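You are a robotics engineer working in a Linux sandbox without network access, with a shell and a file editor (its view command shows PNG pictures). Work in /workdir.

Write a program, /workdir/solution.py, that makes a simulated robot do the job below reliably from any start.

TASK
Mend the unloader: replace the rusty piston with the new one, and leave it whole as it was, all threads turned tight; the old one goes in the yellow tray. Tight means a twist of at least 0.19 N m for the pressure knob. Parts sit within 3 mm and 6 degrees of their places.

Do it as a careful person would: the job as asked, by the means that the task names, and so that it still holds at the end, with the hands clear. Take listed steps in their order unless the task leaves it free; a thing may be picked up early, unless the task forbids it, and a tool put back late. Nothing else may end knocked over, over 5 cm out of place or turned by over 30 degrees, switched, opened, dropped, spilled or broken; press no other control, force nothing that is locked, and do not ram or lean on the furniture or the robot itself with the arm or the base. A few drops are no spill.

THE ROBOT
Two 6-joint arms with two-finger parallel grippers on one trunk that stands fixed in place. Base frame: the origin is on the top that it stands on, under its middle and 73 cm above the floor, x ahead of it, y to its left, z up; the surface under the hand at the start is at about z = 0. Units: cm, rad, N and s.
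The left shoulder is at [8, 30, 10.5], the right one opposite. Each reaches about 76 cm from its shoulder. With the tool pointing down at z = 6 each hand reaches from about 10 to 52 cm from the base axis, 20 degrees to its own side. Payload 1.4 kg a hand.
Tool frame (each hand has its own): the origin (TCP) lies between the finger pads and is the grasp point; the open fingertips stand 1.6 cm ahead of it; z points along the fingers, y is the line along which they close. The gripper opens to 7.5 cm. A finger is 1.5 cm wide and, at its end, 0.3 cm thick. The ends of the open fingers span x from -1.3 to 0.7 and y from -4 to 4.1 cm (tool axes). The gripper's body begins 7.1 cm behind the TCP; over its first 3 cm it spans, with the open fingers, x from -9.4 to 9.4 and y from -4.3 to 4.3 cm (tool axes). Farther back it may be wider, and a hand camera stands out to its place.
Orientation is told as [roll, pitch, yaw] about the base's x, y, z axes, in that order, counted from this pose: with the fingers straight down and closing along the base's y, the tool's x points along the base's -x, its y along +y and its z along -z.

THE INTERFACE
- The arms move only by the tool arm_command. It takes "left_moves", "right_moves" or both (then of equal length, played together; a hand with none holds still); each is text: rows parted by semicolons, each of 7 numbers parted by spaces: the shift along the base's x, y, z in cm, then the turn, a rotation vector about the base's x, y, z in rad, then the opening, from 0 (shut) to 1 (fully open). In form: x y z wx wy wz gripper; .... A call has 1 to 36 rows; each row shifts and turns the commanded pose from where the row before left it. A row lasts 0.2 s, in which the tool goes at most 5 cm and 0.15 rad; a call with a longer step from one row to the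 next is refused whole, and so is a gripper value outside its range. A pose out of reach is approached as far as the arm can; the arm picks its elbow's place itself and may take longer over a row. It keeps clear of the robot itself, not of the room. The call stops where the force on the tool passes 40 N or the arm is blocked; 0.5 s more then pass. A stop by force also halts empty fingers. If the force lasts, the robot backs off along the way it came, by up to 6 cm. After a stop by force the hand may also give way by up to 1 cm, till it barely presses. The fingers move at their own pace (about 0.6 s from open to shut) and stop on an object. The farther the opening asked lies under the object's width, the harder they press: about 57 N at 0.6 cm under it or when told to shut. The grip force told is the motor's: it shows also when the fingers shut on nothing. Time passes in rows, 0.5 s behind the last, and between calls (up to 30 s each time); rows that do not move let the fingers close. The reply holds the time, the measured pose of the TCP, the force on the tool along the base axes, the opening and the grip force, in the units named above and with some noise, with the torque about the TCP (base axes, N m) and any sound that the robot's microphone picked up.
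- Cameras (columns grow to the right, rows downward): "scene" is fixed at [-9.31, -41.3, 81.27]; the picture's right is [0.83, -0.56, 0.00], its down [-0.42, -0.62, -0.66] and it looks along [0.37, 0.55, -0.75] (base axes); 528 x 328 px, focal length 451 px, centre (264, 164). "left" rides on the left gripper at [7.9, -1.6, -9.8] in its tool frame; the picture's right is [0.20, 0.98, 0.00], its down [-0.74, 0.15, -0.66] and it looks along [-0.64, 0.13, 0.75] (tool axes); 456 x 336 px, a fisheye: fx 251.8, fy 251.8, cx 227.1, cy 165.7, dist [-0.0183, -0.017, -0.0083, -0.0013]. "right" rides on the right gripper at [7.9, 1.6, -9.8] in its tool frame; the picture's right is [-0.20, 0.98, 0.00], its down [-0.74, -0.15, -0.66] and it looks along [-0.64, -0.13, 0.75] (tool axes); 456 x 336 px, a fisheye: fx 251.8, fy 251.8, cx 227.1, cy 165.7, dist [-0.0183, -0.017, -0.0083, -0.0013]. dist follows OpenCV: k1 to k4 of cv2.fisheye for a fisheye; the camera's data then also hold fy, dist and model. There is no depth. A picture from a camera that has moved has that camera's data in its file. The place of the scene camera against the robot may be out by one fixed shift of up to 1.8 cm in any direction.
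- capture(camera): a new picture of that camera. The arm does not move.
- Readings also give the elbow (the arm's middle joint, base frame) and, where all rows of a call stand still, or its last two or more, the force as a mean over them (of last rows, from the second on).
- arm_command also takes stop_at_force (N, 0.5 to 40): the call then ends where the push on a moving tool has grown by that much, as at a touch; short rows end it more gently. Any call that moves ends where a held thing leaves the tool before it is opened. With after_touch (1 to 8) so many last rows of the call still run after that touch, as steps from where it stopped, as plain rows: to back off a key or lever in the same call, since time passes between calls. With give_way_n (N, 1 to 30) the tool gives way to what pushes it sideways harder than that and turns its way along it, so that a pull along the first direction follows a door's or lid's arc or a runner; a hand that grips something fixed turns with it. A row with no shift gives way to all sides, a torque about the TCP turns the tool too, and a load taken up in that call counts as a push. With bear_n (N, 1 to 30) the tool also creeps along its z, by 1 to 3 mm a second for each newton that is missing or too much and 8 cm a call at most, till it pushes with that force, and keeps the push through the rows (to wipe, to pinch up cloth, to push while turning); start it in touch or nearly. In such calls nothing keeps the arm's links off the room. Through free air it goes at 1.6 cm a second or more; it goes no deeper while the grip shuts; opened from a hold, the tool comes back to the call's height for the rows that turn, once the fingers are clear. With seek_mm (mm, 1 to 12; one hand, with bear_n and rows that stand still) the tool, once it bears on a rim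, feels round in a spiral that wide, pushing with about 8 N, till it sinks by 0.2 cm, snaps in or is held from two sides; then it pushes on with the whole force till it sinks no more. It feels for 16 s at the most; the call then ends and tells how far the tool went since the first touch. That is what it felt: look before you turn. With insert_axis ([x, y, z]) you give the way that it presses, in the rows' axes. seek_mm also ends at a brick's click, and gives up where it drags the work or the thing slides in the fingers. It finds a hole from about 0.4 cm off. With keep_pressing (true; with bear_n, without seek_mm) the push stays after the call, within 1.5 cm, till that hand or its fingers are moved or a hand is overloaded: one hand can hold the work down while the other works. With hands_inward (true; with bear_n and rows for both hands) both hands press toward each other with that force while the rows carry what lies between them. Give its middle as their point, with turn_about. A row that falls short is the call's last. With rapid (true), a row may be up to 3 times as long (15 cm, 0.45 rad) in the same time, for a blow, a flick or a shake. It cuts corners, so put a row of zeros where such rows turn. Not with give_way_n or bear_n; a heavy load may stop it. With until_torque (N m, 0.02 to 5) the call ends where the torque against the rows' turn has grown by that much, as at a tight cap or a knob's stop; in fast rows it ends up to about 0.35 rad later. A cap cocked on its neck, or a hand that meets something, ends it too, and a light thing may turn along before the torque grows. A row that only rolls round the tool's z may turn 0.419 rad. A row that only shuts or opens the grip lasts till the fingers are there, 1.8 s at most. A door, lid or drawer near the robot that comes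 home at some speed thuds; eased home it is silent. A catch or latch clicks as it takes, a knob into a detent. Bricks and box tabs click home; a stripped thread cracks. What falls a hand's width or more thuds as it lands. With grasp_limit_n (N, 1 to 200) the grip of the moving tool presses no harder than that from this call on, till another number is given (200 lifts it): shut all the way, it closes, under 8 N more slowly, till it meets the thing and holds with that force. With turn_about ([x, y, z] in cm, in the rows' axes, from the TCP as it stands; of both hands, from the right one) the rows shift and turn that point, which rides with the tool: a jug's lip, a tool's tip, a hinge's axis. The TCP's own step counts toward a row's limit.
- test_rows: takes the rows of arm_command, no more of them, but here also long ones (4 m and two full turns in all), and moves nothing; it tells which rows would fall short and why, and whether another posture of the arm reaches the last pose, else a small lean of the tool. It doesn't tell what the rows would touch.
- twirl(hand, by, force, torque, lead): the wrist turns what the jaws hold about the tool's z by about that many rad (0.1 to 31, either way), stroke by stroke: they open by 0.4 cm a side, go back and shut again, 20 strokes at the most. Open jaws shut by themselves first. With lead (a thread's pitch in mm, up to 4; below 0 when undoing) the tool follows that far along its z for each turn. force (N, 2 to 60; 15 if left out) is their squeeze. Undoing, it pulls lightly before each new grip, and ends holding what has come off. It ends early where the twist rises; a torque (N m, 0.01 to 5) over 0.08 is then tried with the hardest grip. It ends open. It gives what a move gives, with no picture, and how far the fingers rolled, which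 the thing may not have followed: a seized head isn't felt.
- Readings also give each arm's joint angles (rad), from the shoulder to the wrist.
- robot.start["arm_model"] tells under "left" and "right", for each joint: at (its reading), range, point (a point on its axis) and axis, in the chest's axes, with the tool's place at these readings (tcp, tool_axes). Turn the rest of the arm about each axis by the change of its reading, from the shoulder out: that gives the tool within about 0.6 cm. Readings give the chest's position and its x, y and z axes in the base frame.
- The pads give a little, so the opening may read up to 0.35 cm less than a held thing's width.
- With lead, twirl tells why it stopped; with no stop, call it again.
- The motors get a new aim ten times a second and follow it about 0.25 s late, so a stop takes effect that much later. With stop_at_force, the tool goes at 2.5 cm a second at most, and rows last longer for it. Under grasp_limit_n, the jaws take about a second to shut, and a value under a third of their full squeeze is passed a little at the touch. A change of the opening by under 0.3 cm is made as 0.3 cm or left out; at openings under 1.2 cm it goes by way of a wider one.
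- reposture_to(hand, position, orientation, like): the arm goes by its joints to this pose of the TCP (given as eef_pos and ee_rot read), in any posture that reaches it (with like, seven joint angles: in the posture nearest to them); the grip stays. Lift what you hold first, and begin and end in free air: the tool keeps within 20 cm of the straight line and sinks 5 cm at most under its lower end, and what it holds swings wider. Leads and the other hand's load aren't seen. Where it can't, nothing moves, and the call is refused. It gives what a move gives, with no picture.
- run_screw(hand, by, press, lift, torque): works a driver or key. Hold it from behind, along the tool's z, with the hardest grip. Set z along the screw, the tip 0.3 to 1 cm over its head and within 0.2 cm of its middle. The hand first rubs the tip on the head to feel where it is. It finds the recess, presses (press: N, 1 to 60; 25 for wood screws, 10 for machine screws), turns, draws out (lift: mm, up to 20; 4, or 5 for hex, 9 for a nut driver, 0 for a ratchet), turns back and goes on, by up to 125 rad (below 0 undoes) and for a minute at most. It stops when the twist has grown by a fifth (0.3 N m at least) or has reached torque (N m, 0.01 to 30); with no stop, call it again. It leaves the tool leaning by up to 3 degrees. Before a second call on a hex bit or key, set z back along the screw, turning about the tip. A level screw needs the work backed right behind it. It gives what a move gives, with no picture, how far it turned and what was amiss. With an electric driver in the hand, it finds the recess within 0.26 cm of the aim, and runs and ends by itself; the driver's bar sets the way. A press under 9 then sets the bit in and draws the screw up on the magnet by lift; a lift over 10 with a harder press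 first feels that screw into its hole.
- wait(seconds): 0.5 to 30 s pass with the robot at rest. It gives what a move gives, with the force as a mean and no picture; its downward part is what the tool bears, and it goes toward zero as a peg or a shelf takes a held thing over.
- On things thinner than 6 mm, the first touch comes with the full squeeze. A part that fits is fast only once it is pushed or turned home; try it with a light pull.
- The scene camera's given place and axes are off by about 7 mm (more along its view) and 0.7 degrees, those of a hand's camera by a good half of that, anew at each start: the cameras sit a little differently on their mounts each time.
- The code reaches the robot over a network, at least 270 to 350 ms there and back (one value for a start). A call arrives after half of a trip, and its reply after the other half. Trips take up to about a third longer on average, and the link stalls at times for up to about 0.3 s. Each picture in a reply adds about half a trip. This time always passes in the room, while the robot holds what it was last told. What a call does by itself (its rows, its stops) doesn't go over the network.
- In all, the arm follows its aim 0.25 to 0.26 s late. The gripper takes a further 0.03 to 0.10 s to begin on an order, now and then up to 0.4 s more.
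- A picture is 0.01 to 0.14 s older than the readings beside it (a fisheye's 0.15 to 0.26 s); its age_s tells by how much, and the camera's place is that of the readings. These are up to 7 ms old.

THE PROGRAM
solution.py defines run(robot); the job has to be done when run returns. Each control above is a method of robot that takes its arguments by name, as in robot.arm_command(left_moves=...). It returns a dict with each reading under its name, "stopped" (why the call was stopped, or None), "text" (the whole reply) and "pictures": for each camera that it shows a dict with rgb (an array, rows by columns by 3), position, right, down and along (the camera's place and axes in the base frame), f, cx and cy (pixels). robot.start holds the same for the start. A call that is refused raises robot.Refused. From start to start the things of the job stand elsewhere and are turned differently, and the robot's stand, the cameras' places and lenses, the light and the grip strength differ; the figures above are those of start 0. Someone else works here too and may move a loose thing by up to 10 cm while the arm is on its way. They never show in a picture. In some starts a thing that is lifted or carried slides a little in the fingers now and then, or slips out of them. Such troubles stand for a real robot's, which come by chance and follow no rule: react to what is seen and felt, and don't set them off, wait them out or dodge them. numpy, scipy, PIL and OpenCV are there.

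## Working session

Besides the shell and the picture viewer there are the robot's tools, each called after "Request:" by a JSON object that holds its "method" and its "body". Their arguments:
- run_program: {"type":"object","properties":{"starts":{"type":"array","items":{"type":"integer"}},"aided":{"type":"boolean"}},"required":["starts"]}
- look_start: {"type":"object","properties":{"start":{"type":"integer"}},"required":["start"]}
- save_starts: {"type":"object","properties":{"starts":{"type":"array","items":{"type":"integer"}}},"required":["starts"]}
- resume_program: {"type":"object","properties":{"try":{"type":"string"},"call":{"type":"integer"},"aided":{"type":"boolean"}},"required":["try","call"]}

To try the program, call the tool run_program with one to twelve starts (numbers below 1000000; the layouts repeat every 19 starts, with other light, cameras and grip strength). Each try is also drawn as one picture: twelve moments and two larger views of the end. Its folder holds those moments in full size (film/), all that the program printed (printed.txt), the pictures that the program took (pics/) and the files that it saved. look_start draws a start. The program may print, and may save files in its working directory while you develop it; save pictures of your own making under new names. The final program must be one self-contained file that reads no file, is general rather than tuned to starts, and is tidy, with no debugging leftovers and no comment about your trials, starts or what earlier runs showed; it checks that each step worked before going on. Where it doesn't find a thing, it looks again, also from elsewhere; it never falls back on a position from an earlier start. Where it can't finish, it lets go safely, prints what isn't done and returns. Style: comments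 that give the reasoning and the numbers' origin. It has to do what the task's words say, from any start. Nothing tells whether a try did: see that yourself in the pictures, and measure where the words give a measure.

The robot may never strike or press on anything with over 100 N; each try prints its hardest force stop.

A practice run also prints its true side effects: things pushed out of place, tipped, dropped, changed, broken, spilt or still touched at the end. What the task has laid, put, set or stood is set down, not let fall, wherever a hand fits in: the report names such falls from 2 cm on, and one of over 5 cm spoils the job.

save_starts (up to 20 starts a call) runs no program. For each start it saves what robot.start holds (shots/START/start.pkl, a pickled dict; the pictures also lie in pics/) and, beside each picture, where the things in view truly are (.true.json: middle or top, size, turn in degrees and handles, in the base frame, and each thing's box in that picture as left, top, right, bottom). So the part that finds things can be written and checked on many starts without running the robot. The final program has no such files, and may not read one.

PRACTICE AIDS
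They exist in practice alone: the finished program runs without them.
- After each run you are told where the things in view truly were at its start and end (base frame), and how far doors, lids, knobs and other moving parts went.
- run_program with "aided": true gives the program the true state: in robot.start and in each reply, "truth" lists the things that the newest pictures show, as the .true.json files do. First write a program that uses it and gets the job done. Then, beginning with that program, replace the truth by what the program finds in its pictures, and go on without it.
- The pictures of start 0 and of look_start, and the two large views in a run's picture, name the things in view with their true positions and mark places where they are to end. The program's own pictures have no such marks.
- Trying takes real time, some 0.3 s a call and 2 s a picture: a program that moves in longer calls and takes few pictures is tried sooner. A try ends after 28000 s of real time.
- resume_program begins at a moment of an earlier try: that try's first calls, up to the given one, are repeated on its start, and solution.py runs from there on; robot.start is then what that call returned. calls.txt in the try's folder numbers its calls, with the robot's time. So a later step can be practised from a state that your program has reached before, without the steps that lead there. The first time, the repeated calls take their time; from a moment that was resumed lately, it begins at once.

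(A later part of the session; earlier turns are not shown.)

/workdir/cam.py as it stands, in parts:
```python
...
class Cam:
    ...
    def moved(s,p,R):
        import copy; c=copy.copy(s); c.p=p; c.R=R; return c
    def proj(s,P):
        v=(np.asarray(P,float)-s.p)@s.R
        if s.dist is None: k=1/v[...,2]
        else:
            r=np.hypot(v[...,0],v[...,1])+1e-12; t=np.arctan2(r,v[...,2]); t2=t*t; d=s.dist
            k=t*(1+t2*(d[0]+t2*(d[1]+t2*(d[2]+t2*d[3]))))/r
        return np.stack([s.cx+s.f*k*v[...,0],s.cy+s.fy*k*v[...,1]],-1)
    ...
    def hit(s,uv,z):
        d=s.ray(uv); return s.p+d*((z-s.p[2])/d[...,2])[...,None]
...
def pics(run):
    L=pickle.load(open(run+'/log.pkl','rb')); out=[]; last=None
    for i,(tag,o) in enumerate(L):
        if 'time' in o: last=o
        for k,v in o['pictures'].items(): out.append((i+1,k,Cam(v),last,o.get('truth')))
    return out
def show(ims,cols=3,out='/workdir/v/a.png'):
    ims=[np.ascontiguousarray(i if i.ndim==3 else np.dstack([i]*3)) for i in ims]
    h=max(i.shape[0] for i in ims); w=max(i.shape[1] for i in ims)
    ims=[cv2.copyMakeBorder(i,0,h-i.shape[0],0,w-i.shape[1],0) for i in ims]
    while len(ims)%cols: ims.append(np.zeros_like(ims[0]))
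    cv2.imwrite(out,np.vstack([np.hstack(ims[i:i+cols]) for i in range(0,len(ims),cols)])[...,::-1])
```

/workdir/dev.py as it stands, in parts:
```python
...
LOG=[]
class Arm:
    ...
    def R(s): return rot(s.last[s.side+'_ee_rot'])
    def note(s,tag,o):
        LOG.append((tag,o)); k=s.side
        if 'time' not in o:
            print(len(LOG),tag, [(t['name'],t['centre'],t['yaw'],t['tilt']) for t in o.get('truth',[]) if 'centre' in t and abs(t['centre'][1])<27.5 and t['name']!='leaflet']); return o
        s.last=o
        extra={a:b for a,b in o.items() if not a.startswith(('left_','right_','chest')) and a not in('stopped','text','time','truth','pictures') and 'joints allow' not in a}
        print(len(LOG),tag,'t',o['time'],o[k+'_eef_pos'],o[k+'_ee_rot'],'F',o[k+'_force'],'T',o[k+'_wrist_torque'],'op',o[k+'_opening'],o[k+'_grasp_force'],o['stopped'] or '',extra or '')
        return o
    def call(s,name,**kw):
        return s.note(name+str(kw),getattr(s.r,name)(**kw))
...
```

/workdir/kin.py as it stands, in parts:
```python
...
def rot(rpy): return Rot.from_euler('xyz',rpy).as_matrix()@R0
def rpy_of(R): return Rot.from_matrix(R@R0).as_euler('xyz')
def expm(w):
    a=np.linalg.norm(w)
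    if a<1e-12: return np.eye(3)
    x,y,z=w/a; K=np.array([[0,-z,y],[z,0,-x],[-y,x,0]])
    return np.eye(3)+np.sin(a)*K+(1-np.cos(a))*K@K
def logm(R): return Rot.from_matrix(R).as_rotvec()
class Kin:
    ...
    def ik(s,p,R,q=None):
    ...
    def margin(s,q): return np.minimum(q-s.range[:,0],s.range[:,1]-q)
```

View /workdir/v/a.png

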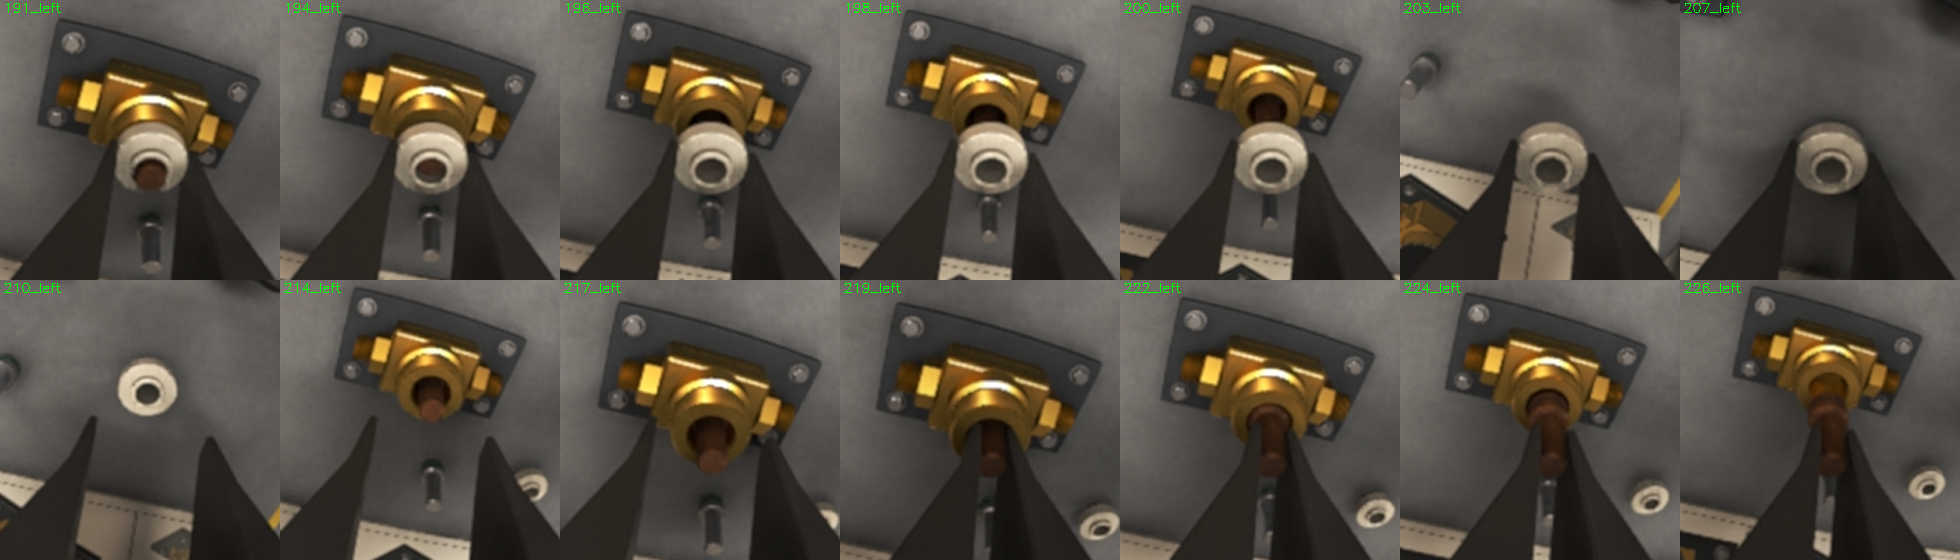

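```bash
cd /workdir
cat >> dev.py <<'E'
class Mover(Arm):
    """dead-reckoned command + auto lean"""
    def __init__(s,robot,side,grip=1.0):
        super().__init__(robot,side,grip); s.base=s.kin.pt[0][:2]; s.sg=1 if side=='left' else -1
    @property
    def q(s): return np.array(s.last[s.side+'_joint angles'])[s.kin.use]
    def pose(s,p,yaw,lean=0.):
        d=np.array(p[:2])-s.base; d/=np.linalg.norm(d)
        return expm(np.array([d[1],-d[0],0])*lean)@rot([0,0,yaw])
    def radial(s,p): return np.arctan2(p[1]-s.base[1],p[0]-s.base[0])
    def need_lean(s,p,yaw,lean,q):
        for l in np.arange(lean,1.2,.03):
            qq=s.kin.ik(np.array(p),s.pose(p,yaw,l),q)
            if qq is not None and s.kin.margin(qq).min()>.04: return l,qq
        return None,q
    def go(s,p,yaw,lean=0.,step=4.,**kw):
        p=np.array(p,float); p0=s.p; R=s.R; y0=rpy_of(R)[2]
        d=p0[:2]-s.base; l0=max(0,np.arcsin(R[:2,2]@d/np.linalg.norm(d)))
        n=int(max(1,np.ceil(np.linalg.norm(p-p0)/step),np.ceil(np.hypot(yaw-y0,lean-l0)/.13)))
        rows=[]; q=s.q; pp=p0
        for i in range(1,n+1):
            t=i/n; pi=p0+(p-p0)*t; yi=y0+(yaw-y0)*t
            l,q=s.need_lean(pi,yi,l0+(lean-l0)*t,q)
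            if l is None: print('unreachable',p,yaw); return None
            Ri=s.pose(pi,yi,l); w=logm(Ri@R.T); k=int(np.ceil(np.linalg.norm(w)/.145)) or 1
            rows+=[np.r_[(pi-pp)/k,w/k,s.grip]]*k; pp=pi; R=Ri
        for i in range(0,len(rows),36):
            o=s.r.arm_command(**{s.side+'_moves':';'.join(' '.join(f'{v:.4f}' for v in r) for r in rows[i:i+36])},**kw)
            o['rows']=(s.side,np.round(rows[i:i+36],4)); s.note(f'go {np.round(p,2)} {yaw:.2f}',o)
        return o
    def snap(s,cam=None):
        return s.note('cap',s.r.capture(camera=cam or s.side))
E
cat > solution.py <<'E'
import sys; sys.path.insert(0,'/workdir')
from dev import *
@quiet
def run(robot):
    LOG.append(('start',robot.start))
    v=[t for t in robot.start['truth'] if t['name']=='pressure knob'][0]['centre']
    rng=np.random.default_rng(1)
    for side in ('left','right'):
        a=Mover(robot,side); a.call('wait',seconds=.5); a.snap()
        home=a.p; rad=a.radial(v)
        a.go([home[0]-4,home[1]*.9,15],0)
        mid=[(home[0]-4+v[0])/2-3,(home[1]*.9+v[1])/2,16]
        a.go(mid,rad/2); a.snap()
        for k,(rel,dx,dy,z,lean) in enumerate([(0,0,0,14,0),(-.9,0,0,14,0),(-1.6,0,0,13.5,0),(-1.6,-4,3,14,0),(-.8,-4,-3,14,0),(0,-3,0,17,.1),(0,3,0,13.5,0),(.8,0,4,14,0),(.8,-4,-3,14,0),(1.6,0,0,13.5,0)]):
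            if a.go([v[0]+dx,v[1]+dy,z],rad+rel,lean): a.snap()
        a.go([v[0],v[1],13.5],rad+1.6); a.go([v[0],v[1],7.5],rad+1.6); a.snap()
        for rel in(.8,0,-.8,-1.6):
            a.go([v[0],v[1],7.5],rad+rel); a.snap()
        for k in range(4):
            a.go([v[0],v[1],7.5],rad-1.6)
        a.snap()
        a.go([v[0],v[1],14],rad-1.6); a.go([v[0],v[1],14],rad)
        a.grip=0; a.go(mid,rad/2); a.snap(); a.grip=.4; a.go([home[0]-4,home[1]*.9,15],0); a.snap()
        a.grip=1; a.go([28,home[1]*1.1,15],0); a.snap(); a.snap('scene')
E
```

```text
(no output)
```

Request:
{"method": "run_program", "body": {"starts": [1,3,5,10], "aided": true}}

```text
start 1: the program ran to its end; ended at 117 s after 100 calls; force stops 0; side effects: none; picture: runs/012_start1/film.png
truly, at the start (base frame, cm): new piston middle [26.3, -2.5, 2.2], turned 46.0 degrees; pressure knob middle [34.5, 2.0, 7.4], turned -90.0 degrees; scrap top [34.5, -13.8, 0.4], turned -59.0 degrees; red spray tip middle [37.9, 31.5, 2.1], turned -90.0 degrees; green spray tip middle [42.3, 31.5, 2.1], turned -90.0 degrees; nozzle cone middle [35.5, -28.0, 3.4], turned -90.0 degrees; black spray tip middle [33.5, 31.5, 2.1], turned -90.0 degrees; rotor middle [38.5, -36.0, 1.9], turned -90.0 degrees; white spray tip middle [29.1, 31.5, 2.1], turned -90.0 degrees; gauze filter middle [29.5, -36.0, 1.3], turned -90.0 degrees; yellow spray tip middle [24.7, 31.5, 2.1], turned -90.0 degrees; yellow tray middle [34.5, -13.8, 1.1], turned -59.0 degrees; nozzle inlet body middle [35.5, -47.0, 2.2], turned -90.0 degrees; hour meter middle [23.5, 39.0, 1.3], turned -102.0 degrees; control panel middle [37.0, 51.5, 2.3], turned -90.0 degrees; pressure gauge middle [23.3, 47.0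, 1.4], turned -65.0 degrees
truly, at the end (base frame, cm): new piston middle [26.3, -2.5, 2.2], turned 46.0 degrees; pressure knob middle [34.5, 2.0, 7.4], turned -90.0 degrees; scrap top [34.5, -13.8, 0.4], turned -59.0 degrees; white spray tip middle [29.1, 31.5, 2.1], turned -90.0 degrees; yellow spray tip middle [24.7, 31.5, 2.1], turned -90.0 degrees; black spray tip middle [33.5, 31.5, 2.1], turned -90.0 degrees; gauze filter middle [29.5, -36.0, 1.3], turned -90.0 degrees; nozzle cone middle [35.5, -28.0, 3.4], turned -90.0 degrees; hour meter middle [23.5, 39.0, 1.3], turned -102.0 degrees; red spray tip middle [37.9, 31.5, 2.1], turned -90.0 degrees; rotor middle [38.5, -36.0, 1.9], turned -90.0 degrees; green spray tip middle [42.3, 31.5, 2.1], turned -90.0 degrees; pressure gauge middle [23.3, 47.0, 1.4], turned -65.0 degrees; nozzle inlet body middle [35.5, -47.0, 2.2], turned -90.0 degrees; control panel middle [37.0, 51.5, 2.3], turned -90.0 degrees; yellow tray middle [34.5, -13.8, 1.1], turned -59.0 degrees

start 3: the program ran to its end; ended at 120 s after 100 calls; force stops 0; side effects: none; picture: runs/012_start3/film.png
truly, at the start (base frame, cm): new piston middle [29.6, -9.5, 2.2], turned 134.0 degrees; pressure knob middle [34.5, 2.0, 7.4], turned -90.0 degrees; scrap top [19.3, 7.3, 0.4], turned 152.0 degrees; red spray tip middle [37.9, 31.5, 2.1], turned -90.0 degrees; green spray tip middle [42.3, 31.5, 2.1], turned -90.0 degrees; black spray tip middle [33.5, 31.5, 2.1], turned -90.0 degrees; nozzle cone middle [35.5, -28.0, 3.4], turned -90.0 degrees; rotor middle [38.5, -36.0, 1.9], turned -90.0 degrees; white spray tip middle [29.1, 31.5, 2.1], turned -90.0 degrees; gauze filter middle [29.5, -36.0, 1.3],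 turned -90.0 degrees; yellow spray tip middle [24.7, 31.5, 2.1], turned -90.0 degrees; hour meter middle [23.5, 39.0, 1.3], turned -102.0 degrees; nozzle inlet body middle [35.5, -47.0, 2.2], turned -90.0 degrees; control panel middle [37.0, 51.5, 2.3], turned -90.0 degrees; pressure gauge middle [23.3, 47.0, 1.4], turned -65.0 degrees; leaflet middle [52.3, 7.2, 13.3], turned -90.0 degrees
truly, at the end (base frame, cm): new piston middle [29.6, -9.5, 2.2], turned 134.0 degrees; pressure knob middle [34.5, 2.0, 7.4], turned -90.0 degrees; scrap top [19.3, 7.3, 0.4], turned 152.0 degrees; white spray tip middle [29.1, 31.5, 2.1], turned -90.0 degrees; yellow spray tip middle [24.7, 31.5, 2.1], turned -90.0 degrees; black spray tip middle [33.5, 31.5, 2.1], turned -90.0 degrees; gauze filter middle [29.5, -36.0, 1.3], turned -90.0 degrees; nozzle cone middle [35.5, -28.0, 3.4], turned -90.0 degrees; hour meter middle [23.5, 39.0, 1.3], turned -102.0 degrees; red spray tip middle [37.9, 31.5, 2.1], turned -90.0 degrees; rotor middle [38.5, -36.0, 1.9], turned -90.0 degrees; green spray tip middle [42.3, 31.5, 2.1], turned -90.0 degrees; pressure gauge middle [23.3, 47.0, 1.4], turned -65.0 degrees; nozzle inlet body middle [35.5, -47.0, 2.2], turned -90.0 degrees; control panel middle [37.0, 51.5, 2.3], turned -90.0 degrees; soap knob middle [23.8, 53.9, 0.9], turned -130.0 degrees

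start 5: the program crashed; ended at 21 s after 17 calls; force stops 0; side effects: none; picture: runs/012_start5/film.png
truly, at the start (base frame, cm): new piston middle [23.0, 24.1, 2.2], turned -2.0 degrees; pressure knob middle [19.5, 12.0, 7.4], turned -90.0 degrees; scrap top [17.2, -4.7, 0.4], turned -97.0 degrees; green spray tip middle [27.3, 41.5, 2.1], turned -90.0 degrees; leaflet middle [47.9, -37.0, 13.3], turned -90.0 degrees; red spray tip middle [22.9, 41.5, 2.1], turned -90.0 degrees; rotor middle [23.5, -26.0, 1.9], turned -90.0 degrees; leaflet middle [38.5, 13.0, 13.3], turned -91.0 degrees; black spray tip middle [18.5, 41.5, 2.1], turned -90.0 degrees; nozzle cone middle [20.5, -18.0, 3.4], turned -90.0 degrees; white spray tip middle [14.1, 41.5, 2.1], turned -90.0 degrees; nozzle inlet body middle [20.5, -37.0, 2.2], turned -90.0 degrees; yellow tray middle [17.2, -4.7, 1.1], turned -97.0 degrees; hour meter middle [8.5, 49.0, 1.3], turned -102.0 degrees; control panel middle [22.0, 61.5, 2.3], turned -90.0 degrees; leaflet middle [47.9, 61.5, 13.3], turned -90.0 degrees
truly, at the end (base frame, cm): new piston middle [23.0, 24.1, 2.2], turned -2.0 degrees; pressure knob middle [19.5, 12.0, 7.4], turned -90.0 degrees; scrap top [17.2, -4.7, 0.4], turned -97.0 degrees; leaflet middle [47.9, -37.0, 13.3], turned -90.0 degrees; rotor middle [23.5, -26.0, 1.9], turned -90.0 degrees; nozzle cone middle [20.5, -18.0, 3.4], turned -90.0 degrees; yellow tray middle [17.2, -4.7, 1.1], turned -97.0 degrees; leaflet middle [38.5, 13.0, 13.3], turned -91.0 degrees; nozzle inlet body middle [20.5, -37.0, 2.2], turned -90.0 degrees; gauze filter middle [14.5, -26.0, 1.3], turned -90.0 degrees; black spray tip middle [18.5, 41.5, 2.1], turned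 -90.0 degrees; red spray tip middle [22.9, 41.5, 2.1], turned -90.0 degrees; green spray tip middle [27.3, 41.5, 2.1], turned -90.0 degrees; light switch rocker middle [58.4, -10.0, 46.3], turned to 7.0 degrees (shut -7.0, open 7.0); hour meter middle [8.5, 49.0, 1.3], turned -102.0 degrees
truly, parts that move: light switch rocker turns from -7 (shut) to 7 (open) degrees: 7 at the start, 7 to 7 on the way, 7 at the end
Traceback (most recent call last):
  File "/workdir/dev.py", line 39, in g
    try: f(robot)
         ~^^^^^^^
  File "solution.py", line 15, in run
    if a.go([v[0]+dx,v[1]+dy,z],rad+rel,lean): a.snap()
                                               ~~~~~~^^
  File "/workdir/dev.py", line 77, in snap
    return s.note('cap',s.r.capture(camera=cam or s.side))
           ~~~~~~^^^^^^^^^^^^^^^^^^^^^^^^^^^^^^^^^^^^^^^^^
  File "/workdir/dev.py", line 16, in note
    print(len(LOG),tag, [(t['name'],t['centre'],t['yaw'],t['tilt']) for t in o.get('truth',[]) if 'centre' in t and abs(t['centre'][1])<27.5 and t['name']!='leaflet']); return o
                                                ~^^^^^^^
KeyError: 'yaw'

start 10: the program ran to its end; ended at 122 s after 100 calls; force stops 0; side effects: none; picture: runs/012_start10/film.png
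truly, at the start (base frame, cm): new piston middle [40.1, -10.4, 2.2], turned 129.0 degrees; pressure knob middle [34.5, 2.0, 7.4], turned -90.0 degrees; scrap top [20.7, 13.9, 0.4], turned 5.0 degrees; red spray tip middle [37.9, 31.5, 2.1], turned -90.0 degrees; green spray tip middle [42.3, 31.5, 2.1], turned -90.0 degrees; nozzle cone middle [35.5, -28.0, 3.4], turned -90.0 degrees; black spray tip middle [33.5, 31.5, 2.1], turned -90.0 degrees; rotor middle [38.5, -36.0, 1.9], turned -90.0 degrees; white spray tip middle [29.1, 31.5, 2.1], turned -90.0 degrees; gauze filter middle [29.5, -36.0, 1.3], turned -90.0 degrees; yellow spray tip middle [24.7, 31.5, 2.1], turned -90.0 degrees; nozzle inlet body middle [35.5, -47.0, 2.2], turned -90.0 degrees; hour meter middle [23.5, 39.0, 1.3], turned -102.0 degrees; control panel middle [37.0, 51.5, 2.3], turned -90.0 degrees; pressure gauge middle [23.3, 47.0, 1.4], turned -65.0 degrees; yellow tray middle [20.7, 13.9, 1.1], turned 5.0 degrees
truly, at the end (base frame, cm): new piston middle [40.1, -10.4, 2.2], turned 129.0 degrees; pressure knob middle [34.5, 2.0, 7.4], turned -90.0 degrees; scrap top [20.7, 13.9, 0.4], turned 5.0 degrees; white spray tip middle [29.1, 31.5, 2.1], turned -90.0 degrees; yellow spray tip middle [24.7, 31.5, 2.1], turned -90.0 degrees; black spray tip middle [33.5, 31.5, 2.1], turned -90.0 degrees; gauze filter middle [29.5, -36.0, 1.3], turned -90.0 degrees; nozzle cone middle [35.5, -28.0, 3.4], turned -90.0 degrees; hour meter middle [23.5, 39.0, 1.3], turned -102.0 degrees; red spray tip middle [37.9, 31.5, 2.1], turned -90.0 degrees; rotor middle [38.5, -36.0, 1.9], turned -90.0 degrees; green spray tip middle [42.3, 31.5, 2.1], turned -90.0 degrees; pressure gauge middle [23.3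, 47.0, 1.4], turned -65.0 degrees; nozzle inlet body middle [35.5, -47.0, 2.2], turned -90.0 degrees; yellow tray middle [20.7, 13.9, 1.1], turned 5.0 degrees; control panel middle [37.0, 51.5, 2.3], turned -90.0 degrees
```

```bash
cd /workdir; ls -d runs/* | tail -4; grep -c . runs/01[2-5]*/out.txt; grep -h 'unreach\|out of reach' runs/01[2-5]*/out.txt | cut -c1-50,150-330 | head
```

```text
runs/012_start1
runs/012_start10
runs/012_start3
runs/012_start5
runs/012_start1/out.txt:401
runs/012_start10/out.txt:430
runs/012_start3/out.txt:386
runs/012_start5/out.txt:77
```

```bash
cd /workdir; sed -i "s/if 'centre' in t and abs/if 'yaw' in t and 'centre' in t and abs/g" dev.py; sed -i "s/print(len(LOG),tag, \[(t.*$/print(len(LOG),tag); return o/" dev.py
python3 -c "
from cam import *
ims=[]
for r in ['012_start1','012_start3','012_start10','012_start5']:
    P=pics('runs/'+r)
    print(r,[(k,c.f,c.cx,c.cy,c.dist) for _,k,c,_,_ in P[:2]])
    P=[p for p in P if p[1]!='scene']
    for i in ([6,17,26,39] if len(P)>30 else [4,5,6,7]): ims.append(P[i][2].rgb)
show(ims,4)
"
```

```text
012_start1 [('scene', 450.6, 264.0, 164.0, None), ('right', 251.8, 227.1, 165.7, array([-0.0183, -0.017 , -0.0083, -0.0013]))]
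012_start3 [('scene', 450.6, 264.0, 164.0, None), ('right', 251.8, 227.1, 165.7, array([-0.0183, -0.017 , -0.0083, -0.0013]))]
012_start10 [('scene', 436.4, 264.0, 164.0, None), ('right', 251.8, 227.1, 165.7, array([-0.0183, -0.017 , -0.0083, -0.0013]))]
012_start5 [('scene', 450.6, 264.0, 164.0, None), ('right', 251.8, 227.1, 165.7, array([-0.0183, -0.017 , -0.0083, -0.0013]))]
```

View /workdir/v/a.png

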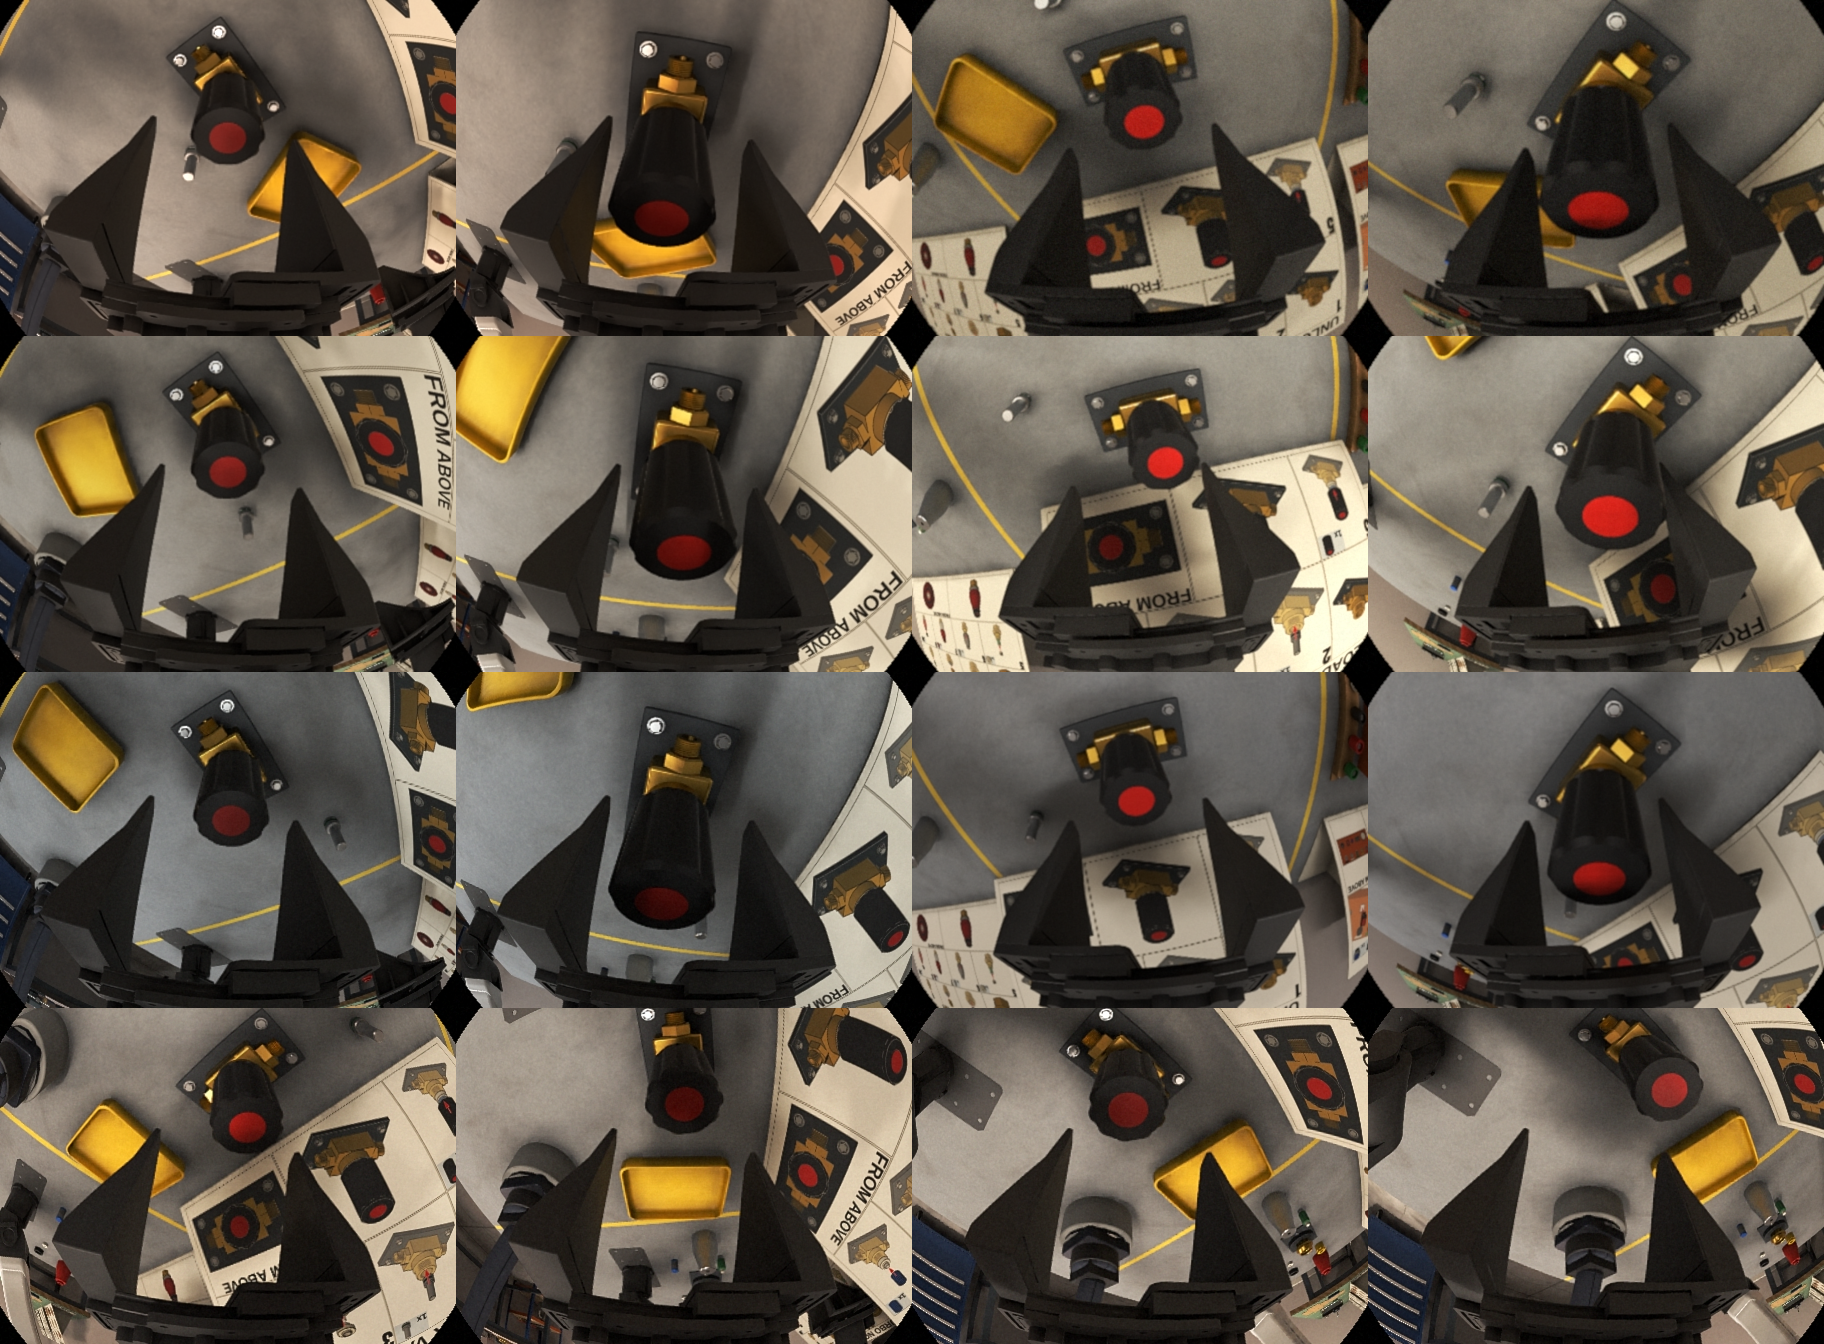

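```bash
cd /workdir; cat > fit.py <<'E'
from cam import *
from scipy.ndimage import map_coordinates
def chans(rgb):
    f=cv2.GaussianBlur(rgb.astype(np.float32),(0,0),.6); r,g,b=f[...,0],f[...,1],f[...,2]
    return {'lum':(r+g+b)/3,'red':r-(g+b)/2}
def circle(c,r,n):
    a=np.arange(n)*2*np.pi/n; u=np.stack([np.cos(a),np.sin(a),0*a],1)
    return np.array(c)+r*u,u
def hid_cyl(o,P,r,z0,z1):
    t=np.linspace(0.01,1,60)[:,None,None]; X=P+(o-P)*t*(min(1,(z1+.1)/max(o[2],1e-3)*1.2))
    return ((np.hypot(X[...,0],X[...,1])<r)&(X[...,2]>z0)&(X[...,2]<z1)).any(0)
def hid_box(o,P,lo,hi):
    d=o-P; d=np.where(abs(d)<1e-9,1e-9,d); a=(np.array(lo)-P)/d; b=(np.array(hi)-P)/d
    t0=np.minimum(a,b).max(1); t1=np.maximum(a,b).min(1); return (t1>t0)&(t1>0)
G0=dict(hx=3.2,hy=5.5,pz=.4,bx=2.2,by=4.5,br=.58,bz=.5,rr=1.2,rz=10.4)
def valve_pts(o,G,vis=None):
    "points, outward direction, channel, sign; valve frame"
    P=[];U=[];K=[]
    for ax,h,l in((0,'hx','hy'),(1,'hy','hx')):
        for sg in(-1,1):
            n=30 if ax==0 else 18
            p=np.zeros((n,3)); p[:,ax]=sg*G[h]; p[:,1-ax]=np.linspace(-1,1,n)*(G[l]-.3)
            p[:,2]=G['pz'] if o[ax]*sg<G0[h] else 0.
            u=np.zeros((n,3)); u[:,ax]=sg; P.append(p);U.append(u);K+=[0]*n
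    for sx in(-1,1):
        for sy in(-1,1):
            p,u=circle([sx*G['bx'],sy*G['by'],G['bz']],G['br'],12); P.append(p);U.append(u);K+=[1]*12
    p,u=circle([0,0,G['rz']],G['rr'],36); P.append(p);U.append(u);K+=[2]*36
    P=np.vstack(P);U=np.vstack(U);K=np.array(K)
    return P,U,K
def valve_vis(o,P,K):
    h=hid_cyl(o,P,2.45,4.2,10.5)|hid_box(o,P,[-1.9,-2.5,.6],[1.9,2.5,3.7])|hid_box(o,P,[-1.3,-4.8,.7],[1.3,4.8,3.2])
    return ~h|(K==2)
def normals(c,P,U):
    uv=c.proj(P); T=np.cross([0,0,1],U); t=c.proj(P+.01*T)-uv; t/=np.linalg.norm(t,axis=1)[:,None]
    n=np.stack([t[:,1],-t[:,0]],1); n*=np.sign(((c.proj(P+.01*U)-uv)*n).sum(1))[:,None]
    return uv,n
def search(img,uv,n,reach):
    s=np.arange(-reach-1,reach+1.01,.5); t=np.stack([-n[:,1],n[:,0]],1)
    pr=0
    for k in(-1,0,1):
        X=uv[:,None]+s[None,:,None]*n[:,None]+k*t[:,None]
        pr=pr+cv2.remap(img,X[...,0].astype(np.float32),X[...,1].astype(np.float32),cv2.INTER_CUBIC,borderMode=cv2.BORDER_REPLICATE)/3
    g=pr[:,2:]-pr[:,:-2]; s=s[1:-1]
    i=np.argmax(g[:,1:-1]*np.exp(-.5*(s[1:-1]/reach)**2),1)+1; j=np.arange(len(uv))
    a,b,c=g[j,i-1],g[j,i],g[j,i+1]
    d=s[i]+.5*np.clip(.5*(a-c)/np.minimum(a-2*b+c,-1e-6),-1,1)
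    return d,b
def finger_mask(side,opening):
    m=np.zeros((336,456),np.uint8)
    pts=np.array([[165,112],[180,112],[160,290],[240,290],[292,290],[294,136],[312,136],[400,260],[456,336],[0,336],[60,220]])
    if side=='right': pts[:,0]=455-pts[:,0]
    cv2.fillPoly(m,[pts],1); m=cv2.dilate(m,np.ones((25,25),np.uint8))
    Y,X=np.mgrid[:336,:456]; m[np.hypot(X-227,Y-166)>225]=1; m[:3]=1
    return m
def fit_valve(c,v,side,G=G0,coarse=True):
    "c: Cam; v: valve xy. returns corrected cam (world) and measurements"
    ch=chans(c.rgb); V=np.array([v[0],v[1],0]); c=c.moved(c.p-V,c.R); mask=finger_mask(side,7.5); c0=c
    imgs=[ch['lum'],-ch['lum'],-ch['red']]
    if coarse:
        red=(ch['red']>.35*ch['lum']+15)&(c.rgb[...,1]<.55*c.rgb[...,0])
        n,lab,st,cen=cv2.connectedComponentsWithStats(red.astype(np.uint8)); uv=c.proj([0,0,10.4])
        ok=[i for i in range(1,n) if st[i,4]>200 and np.linalg.norm(cen[i]-uv)<45]
        if not ok: return None
        i=min(ok,key=lambda i:np.linalg.norm(cen[i]-uv)); top=c.hit(cen[i],10.4); c=c.moved(c.p-top+[0,0,10.4],c.R)
        P,U,K=valve_pts(c.p,G); m=valve_vis(c.p,P,K)&(K<2); P,U,K=P[m],U[m],K[m]
        L=np.log(cv2.GaussianBlur(ch['lum'],(0,0),1.2)+10); best=None; T=np.array([0,0,10.4])
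        for yaw in np.arange(-.14,.141,.02):
          for wx in np.arange(-.1,.101,.0125):
            E=np.array([expm(np.array([wx,wy,yaw])) for wy in np.arange(-.1,.101,.0125)])
            Q=np.einsum('kij,nj->kni',E,P-T)+T; a=c.proj(Q+.15*U).astype(np.float32); b=c.proj(Q-.15*U).astype(np.float32)
            d=(cv2.remap(L,a[...,0],a[...,1],1,borderMode=1)-cv2.remap(L,b[...,0],b[...,1],1,borderMode=1))*np.where(K==0,1,-1)
            sc=np.clip(d,-.3,.3).mean(1); k=sc.argmax()
            if best is None or sc[k]>best[0]: best=(sc[k],E[k])
        E=best[1].T; c=c.moved(E@(c.p-T)+T,E@c.R)
    for reach in(5,4,3,2,2):
        P,U,K=valve_pts(c.p,G); uv,n=normals(c,P,U); ij=np.clip(np.round(uv).astype(int),0,[455,335])
        m=valve_vis(c.p,P,K)&((mask[ij[:,1],ij[:,0]]==0)|((K==2)&(ij[:,1]>3)))
        d=np.zeros(len(P)); g=d.copy()
        for k in range(3): d[K==k],g[K==k]=search(imgs[k],uv[K==k],n[K==k],reach)
        m&=g>2; tgt=uv+d[:,None]*n; w0=np.minimum(g/8,1)*np.where(K==1,.5,1)
        if m.sum()<60: return None
        for it in range(4):
            def res(x):
                E=expm(x[3:]); return ((c.moved(c.p+x[:3],E@c.R).proj(P[m])-tgt[m])*n[m]).sum(1)
            r=res(np.zeros(6)); J=np.stack([(res(e*1e-4)-r)/1e-4 for e in np.eye(6)],1)
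            w=w0[m]/(1+(r/(.25*reach))**2)
            H=J.T@(J*w[:,None])+np.diag([.01]*3+[1]*3); x=-np.linalg.solve(H,J.T@(w*r)); c=c.moved(c.p+x[:3],expm(x[3:])@c.R)
    return dict(cam=c,c0=c0,m=m,tgt=tgt,n=n,w=w0,K=K,r=r,H=H,V=V)
def draw(f,sc=2):
    im=cv2.resize(f['cam'].rgb,None,fx=sc,fy=sc,interpolation=cv2.INTER_CUBIC); P,U,K=valve_pts(f['cam'].p,G0)
    for u in f['cam'].proj(P[f['m']]): cv2.circle(im,tuple(np.round((u+.5)*sc-.5).astype(int)),1,(0,255,0),-1)
    return im
E
cat > t1.py <<'E'
from fit import *
out=[]
for r,v in [('012_start1',(34.5,2)),('012_start3',(34.5,2)),('012_start10',(34.5,2)),('012_start5',(19.5,12)),('004_start0',(29.5,2))]:
    for i,k,c,last,_ in pics('runs/'+r):
        if k=='scene' or last[k+'_opening']<7 or np.linalg.norm(np.array(last[k+'_eef_pos'][:2])-v)>7 or abs(last[k+'_ee_rot'][1])>.6: continue
        f=fit_valve(c,v,k)
        if f is None: print(r,i,'fail'); continue
        f.update(run=r,i=i,side=k,last=last); out.append(f)
pickle.dump(out,open('fits.pkl','wb'))
print(len(out),np.round([np.median(abs(f['r'])) for f in out],2))
show([draw(f)[:400,200:700] for f in out[::11]][:12],4)
E
time python3 t1.py
```

```text
012_start1 72 fail
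012_start3 66 fail
012_start3 70 fail
012_start3 72 fail
103 [0.2  0.3  0.32 0.18 0.17 0.21 0.22 0.25 0.34 0.27 0.28 0.28 0.21 0.44
 0.28 0.24 0.26 0.32 0.39 0.24 0.23 0.38 0.23 0.28 0.43 0.33 0.36 0.24
 0.27 0.32 0.31 0.27 0.39 0.32 0.34 0.21 0.21 0.22 0.27 0.22 0.25 0.26
 0.19 0.2  0.39 0.32 0.24 0.24 0.24 0.25 0.28 0.37 0.27 0.32 0.24 0.29
 0.3  0.32 0.27 0.23 0.21 0.41 0.28 0.14 0.21 0.35 0.39 0.2  0.18 0.22
 0.21 0.15 0.27 0.39 0.26 0.32 0.24 0.23 0.2  0.22 0.18 0.28 0.29 0.1
 0.22 0.28 0.34 0.33 0.22 0.2  0.22 0.23 0.2  0.39 0.39 0.31 0.2  0.25
 0.25 0.32 0.45 0.2  0.28]
real	0m11.362s
user	0m11.311s
sys	0m0.256s
```

View /workdir/v/a.png

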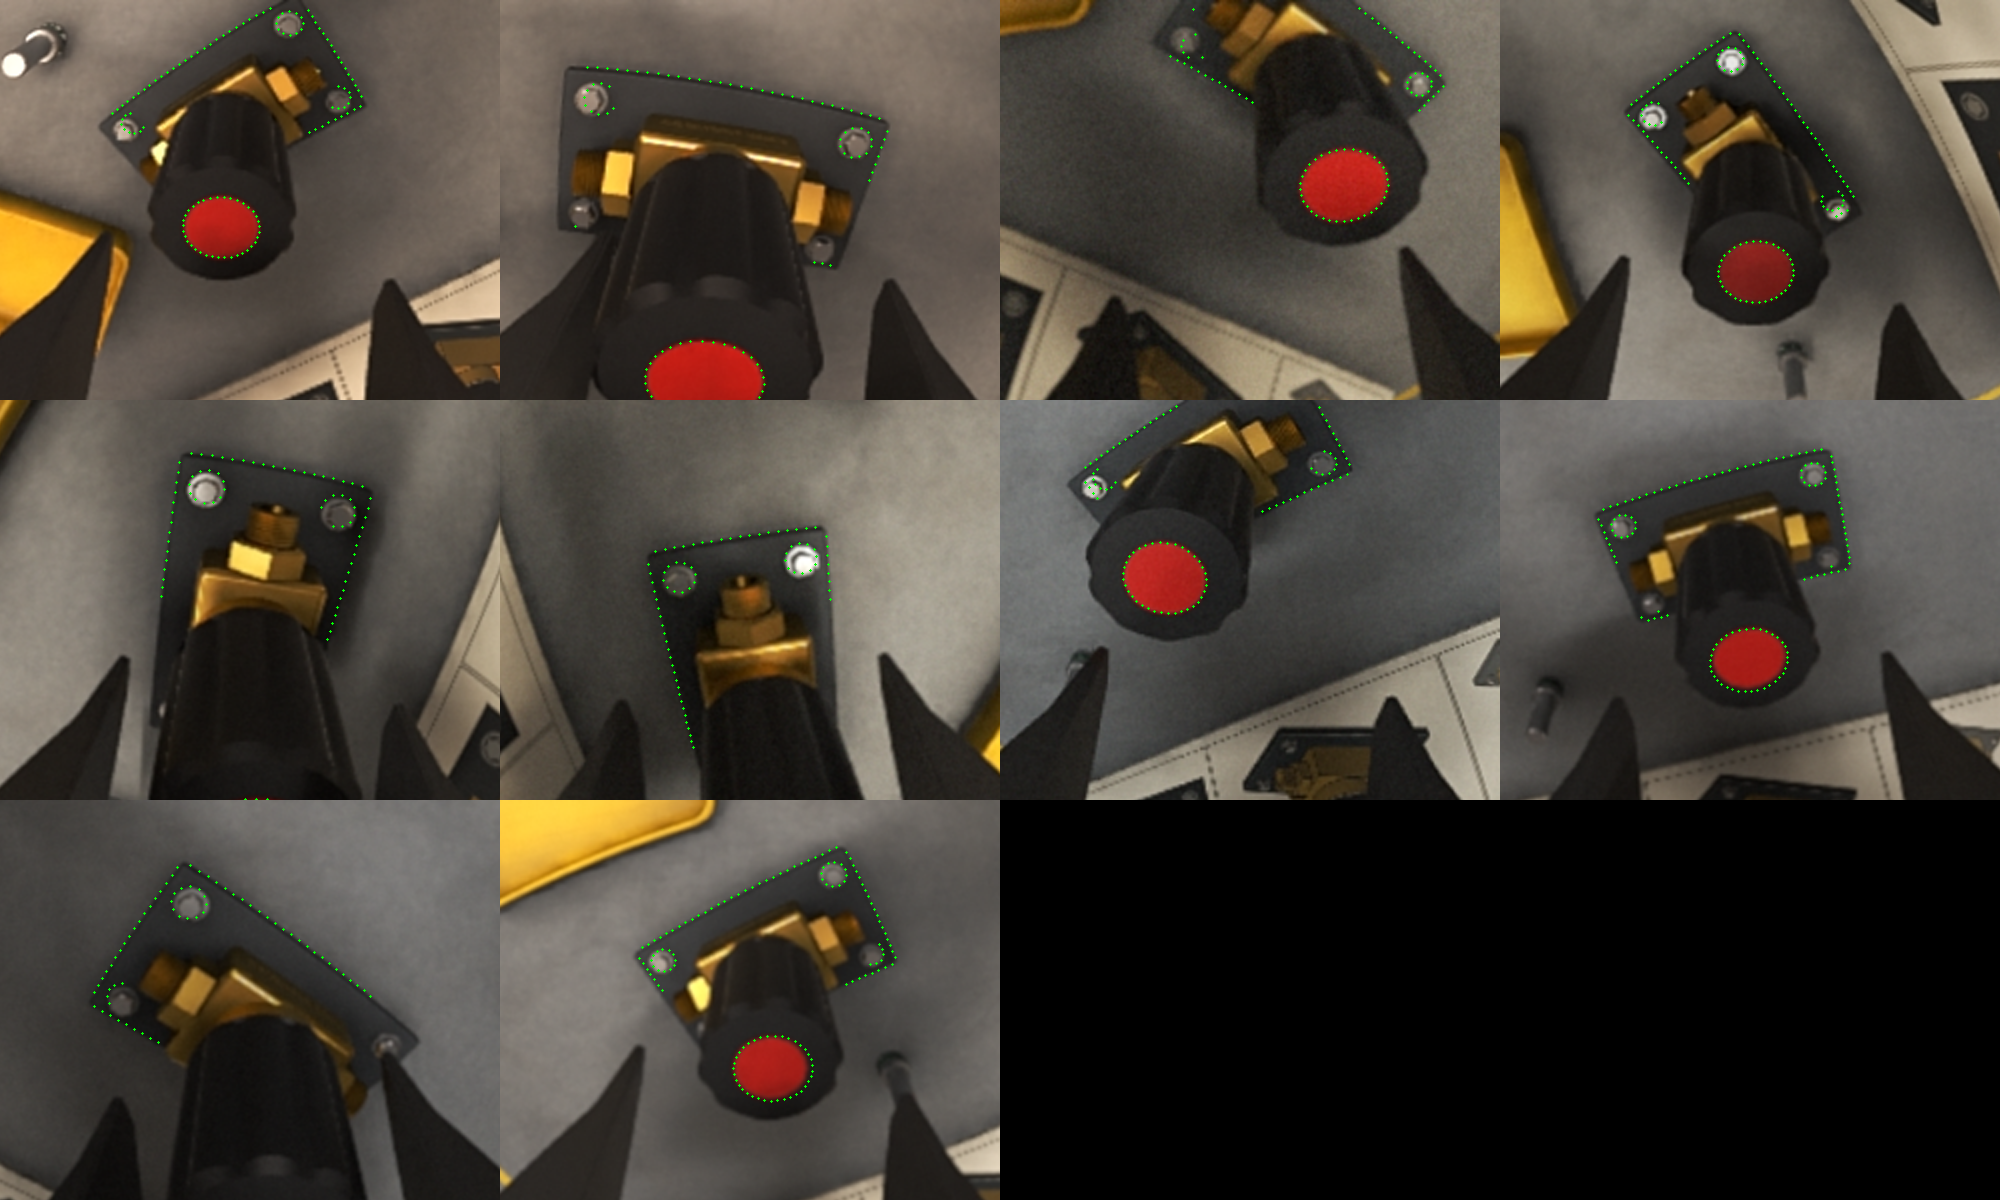

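```bash
cd /workdir; cat > t2.py <<'E'
from fit import *
import fit
F=pickle.load(open('fits.pkl','rb'))
G=dict(G0); keys=['hx','hy','pz','bx','by','br','bz','rr']
for rnd in range(4):
    A=np.zeros((len(keys),)*2); b=np.zeros(len(keys)); q=[]
    for f in F:
        c=f['cam']; m=f['m']
        def res(x,g):
            GG=dict(G); 
            for k,d in zip(keys,g): GG[k]+=d
            P,_,_=valve_pts(c.p,GG)
            return ((c.moved(c.p+x[:3],expm(x[3:])@c.R).proj(P[m])-f['tgt'][m])*f['n'][m]).sum(1)
        z=np.zeros(len(keys)); r=res(np.zeros(6),z); q.append(np.mean(abs(r)<.6))
        if q[-1]<.7: continue
        J=np.stack([(res(e*1e-4,z)-r)/1e-4 for e in np.eye(6)],1); Jg=np.stack([(res(np.zeros(6),e*1e-4)-r)/1e-4 for e in np.eye(len(keys))],1)
        w=f['w'][m]/(1+(r/.7)**2); H=J.T@(J*w[:,None])+np.eye(6)*1e-3; C=J.T@(Jg*w[:,None])
        A+=Jg.T@(Jg*w[:,None])-C.T@np.linalg.solve(H,C); b+=Jg.T@(w*r)-C.T@np.linalg.solve(H,J.T@(w*r))
    d=-np.linalg.solve(A,b)
    for k,e in zip(keys,d): G[k]+=e
    print({k:round(float(G[k]),3) for k in keys},np.round(np.sqrt(np.diag(np.linalg.inv(A)))*.4,3),np.mean(q),np.mean(np.array(q)>.7))
    for f in F:
        g=fit_valve(f['c0'].moved(f['c0'].p+f['V'],f['c0'].R),f['V'],f['side'],G)
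        if g: f.update(g)
pickle.dump((F,G),open('fits2.pkl','wb'))
E
time python3 t2.py
```

```text
{'hx': 3.179, 'hy': 5.468, 'pz': 0.39, 'bx': 2.194, 'by': 4.401, 'br': 0.553, 'bz': 0.548, 'rr': 1.107} [0.011 0.018 0.035 0.006 0.013 0.003 0.023 0.005] 0.6802992879339609 0.34951456310679613
{'hx': 3.221, 'hy': 5.613, 'pz': 0.302, 'bx': 2.21, 'by': 4.501, 'br': 0.569, 'bz': 0.502, 'rr': 1.106} [0.005 0.008 0.017 0.003 0.006 0.001 0.012 0.002] 0.8642409731003278 0.970873786407767
{'hx': 3.23, 'hy': 5.642, 'pz': 0.307, 'bx': 2.214, 'by': 4.521, 'br': 0.577, 'bz': 0.514, 'rr': 1.112} [0.005 0.007 0.015 0.003 0.005 0.001 0.011 0.002] 0.9638856202680826 0.9805825242718447
{'hx': 3.231, 'hy': 5.646, 'pz': 0.306, 'bx': 2.214, 'by': 4.523, 'br': 0.579, 'bz': 0.518, 'rr': 1.113} [0.005 0.007 0.014 0.003 0.005 0.001 0.011 0.002] 0.9741076631211883 0.9902912621359223
real	0m43.503s
user	0m43.201s
sys	0m0.616s
```

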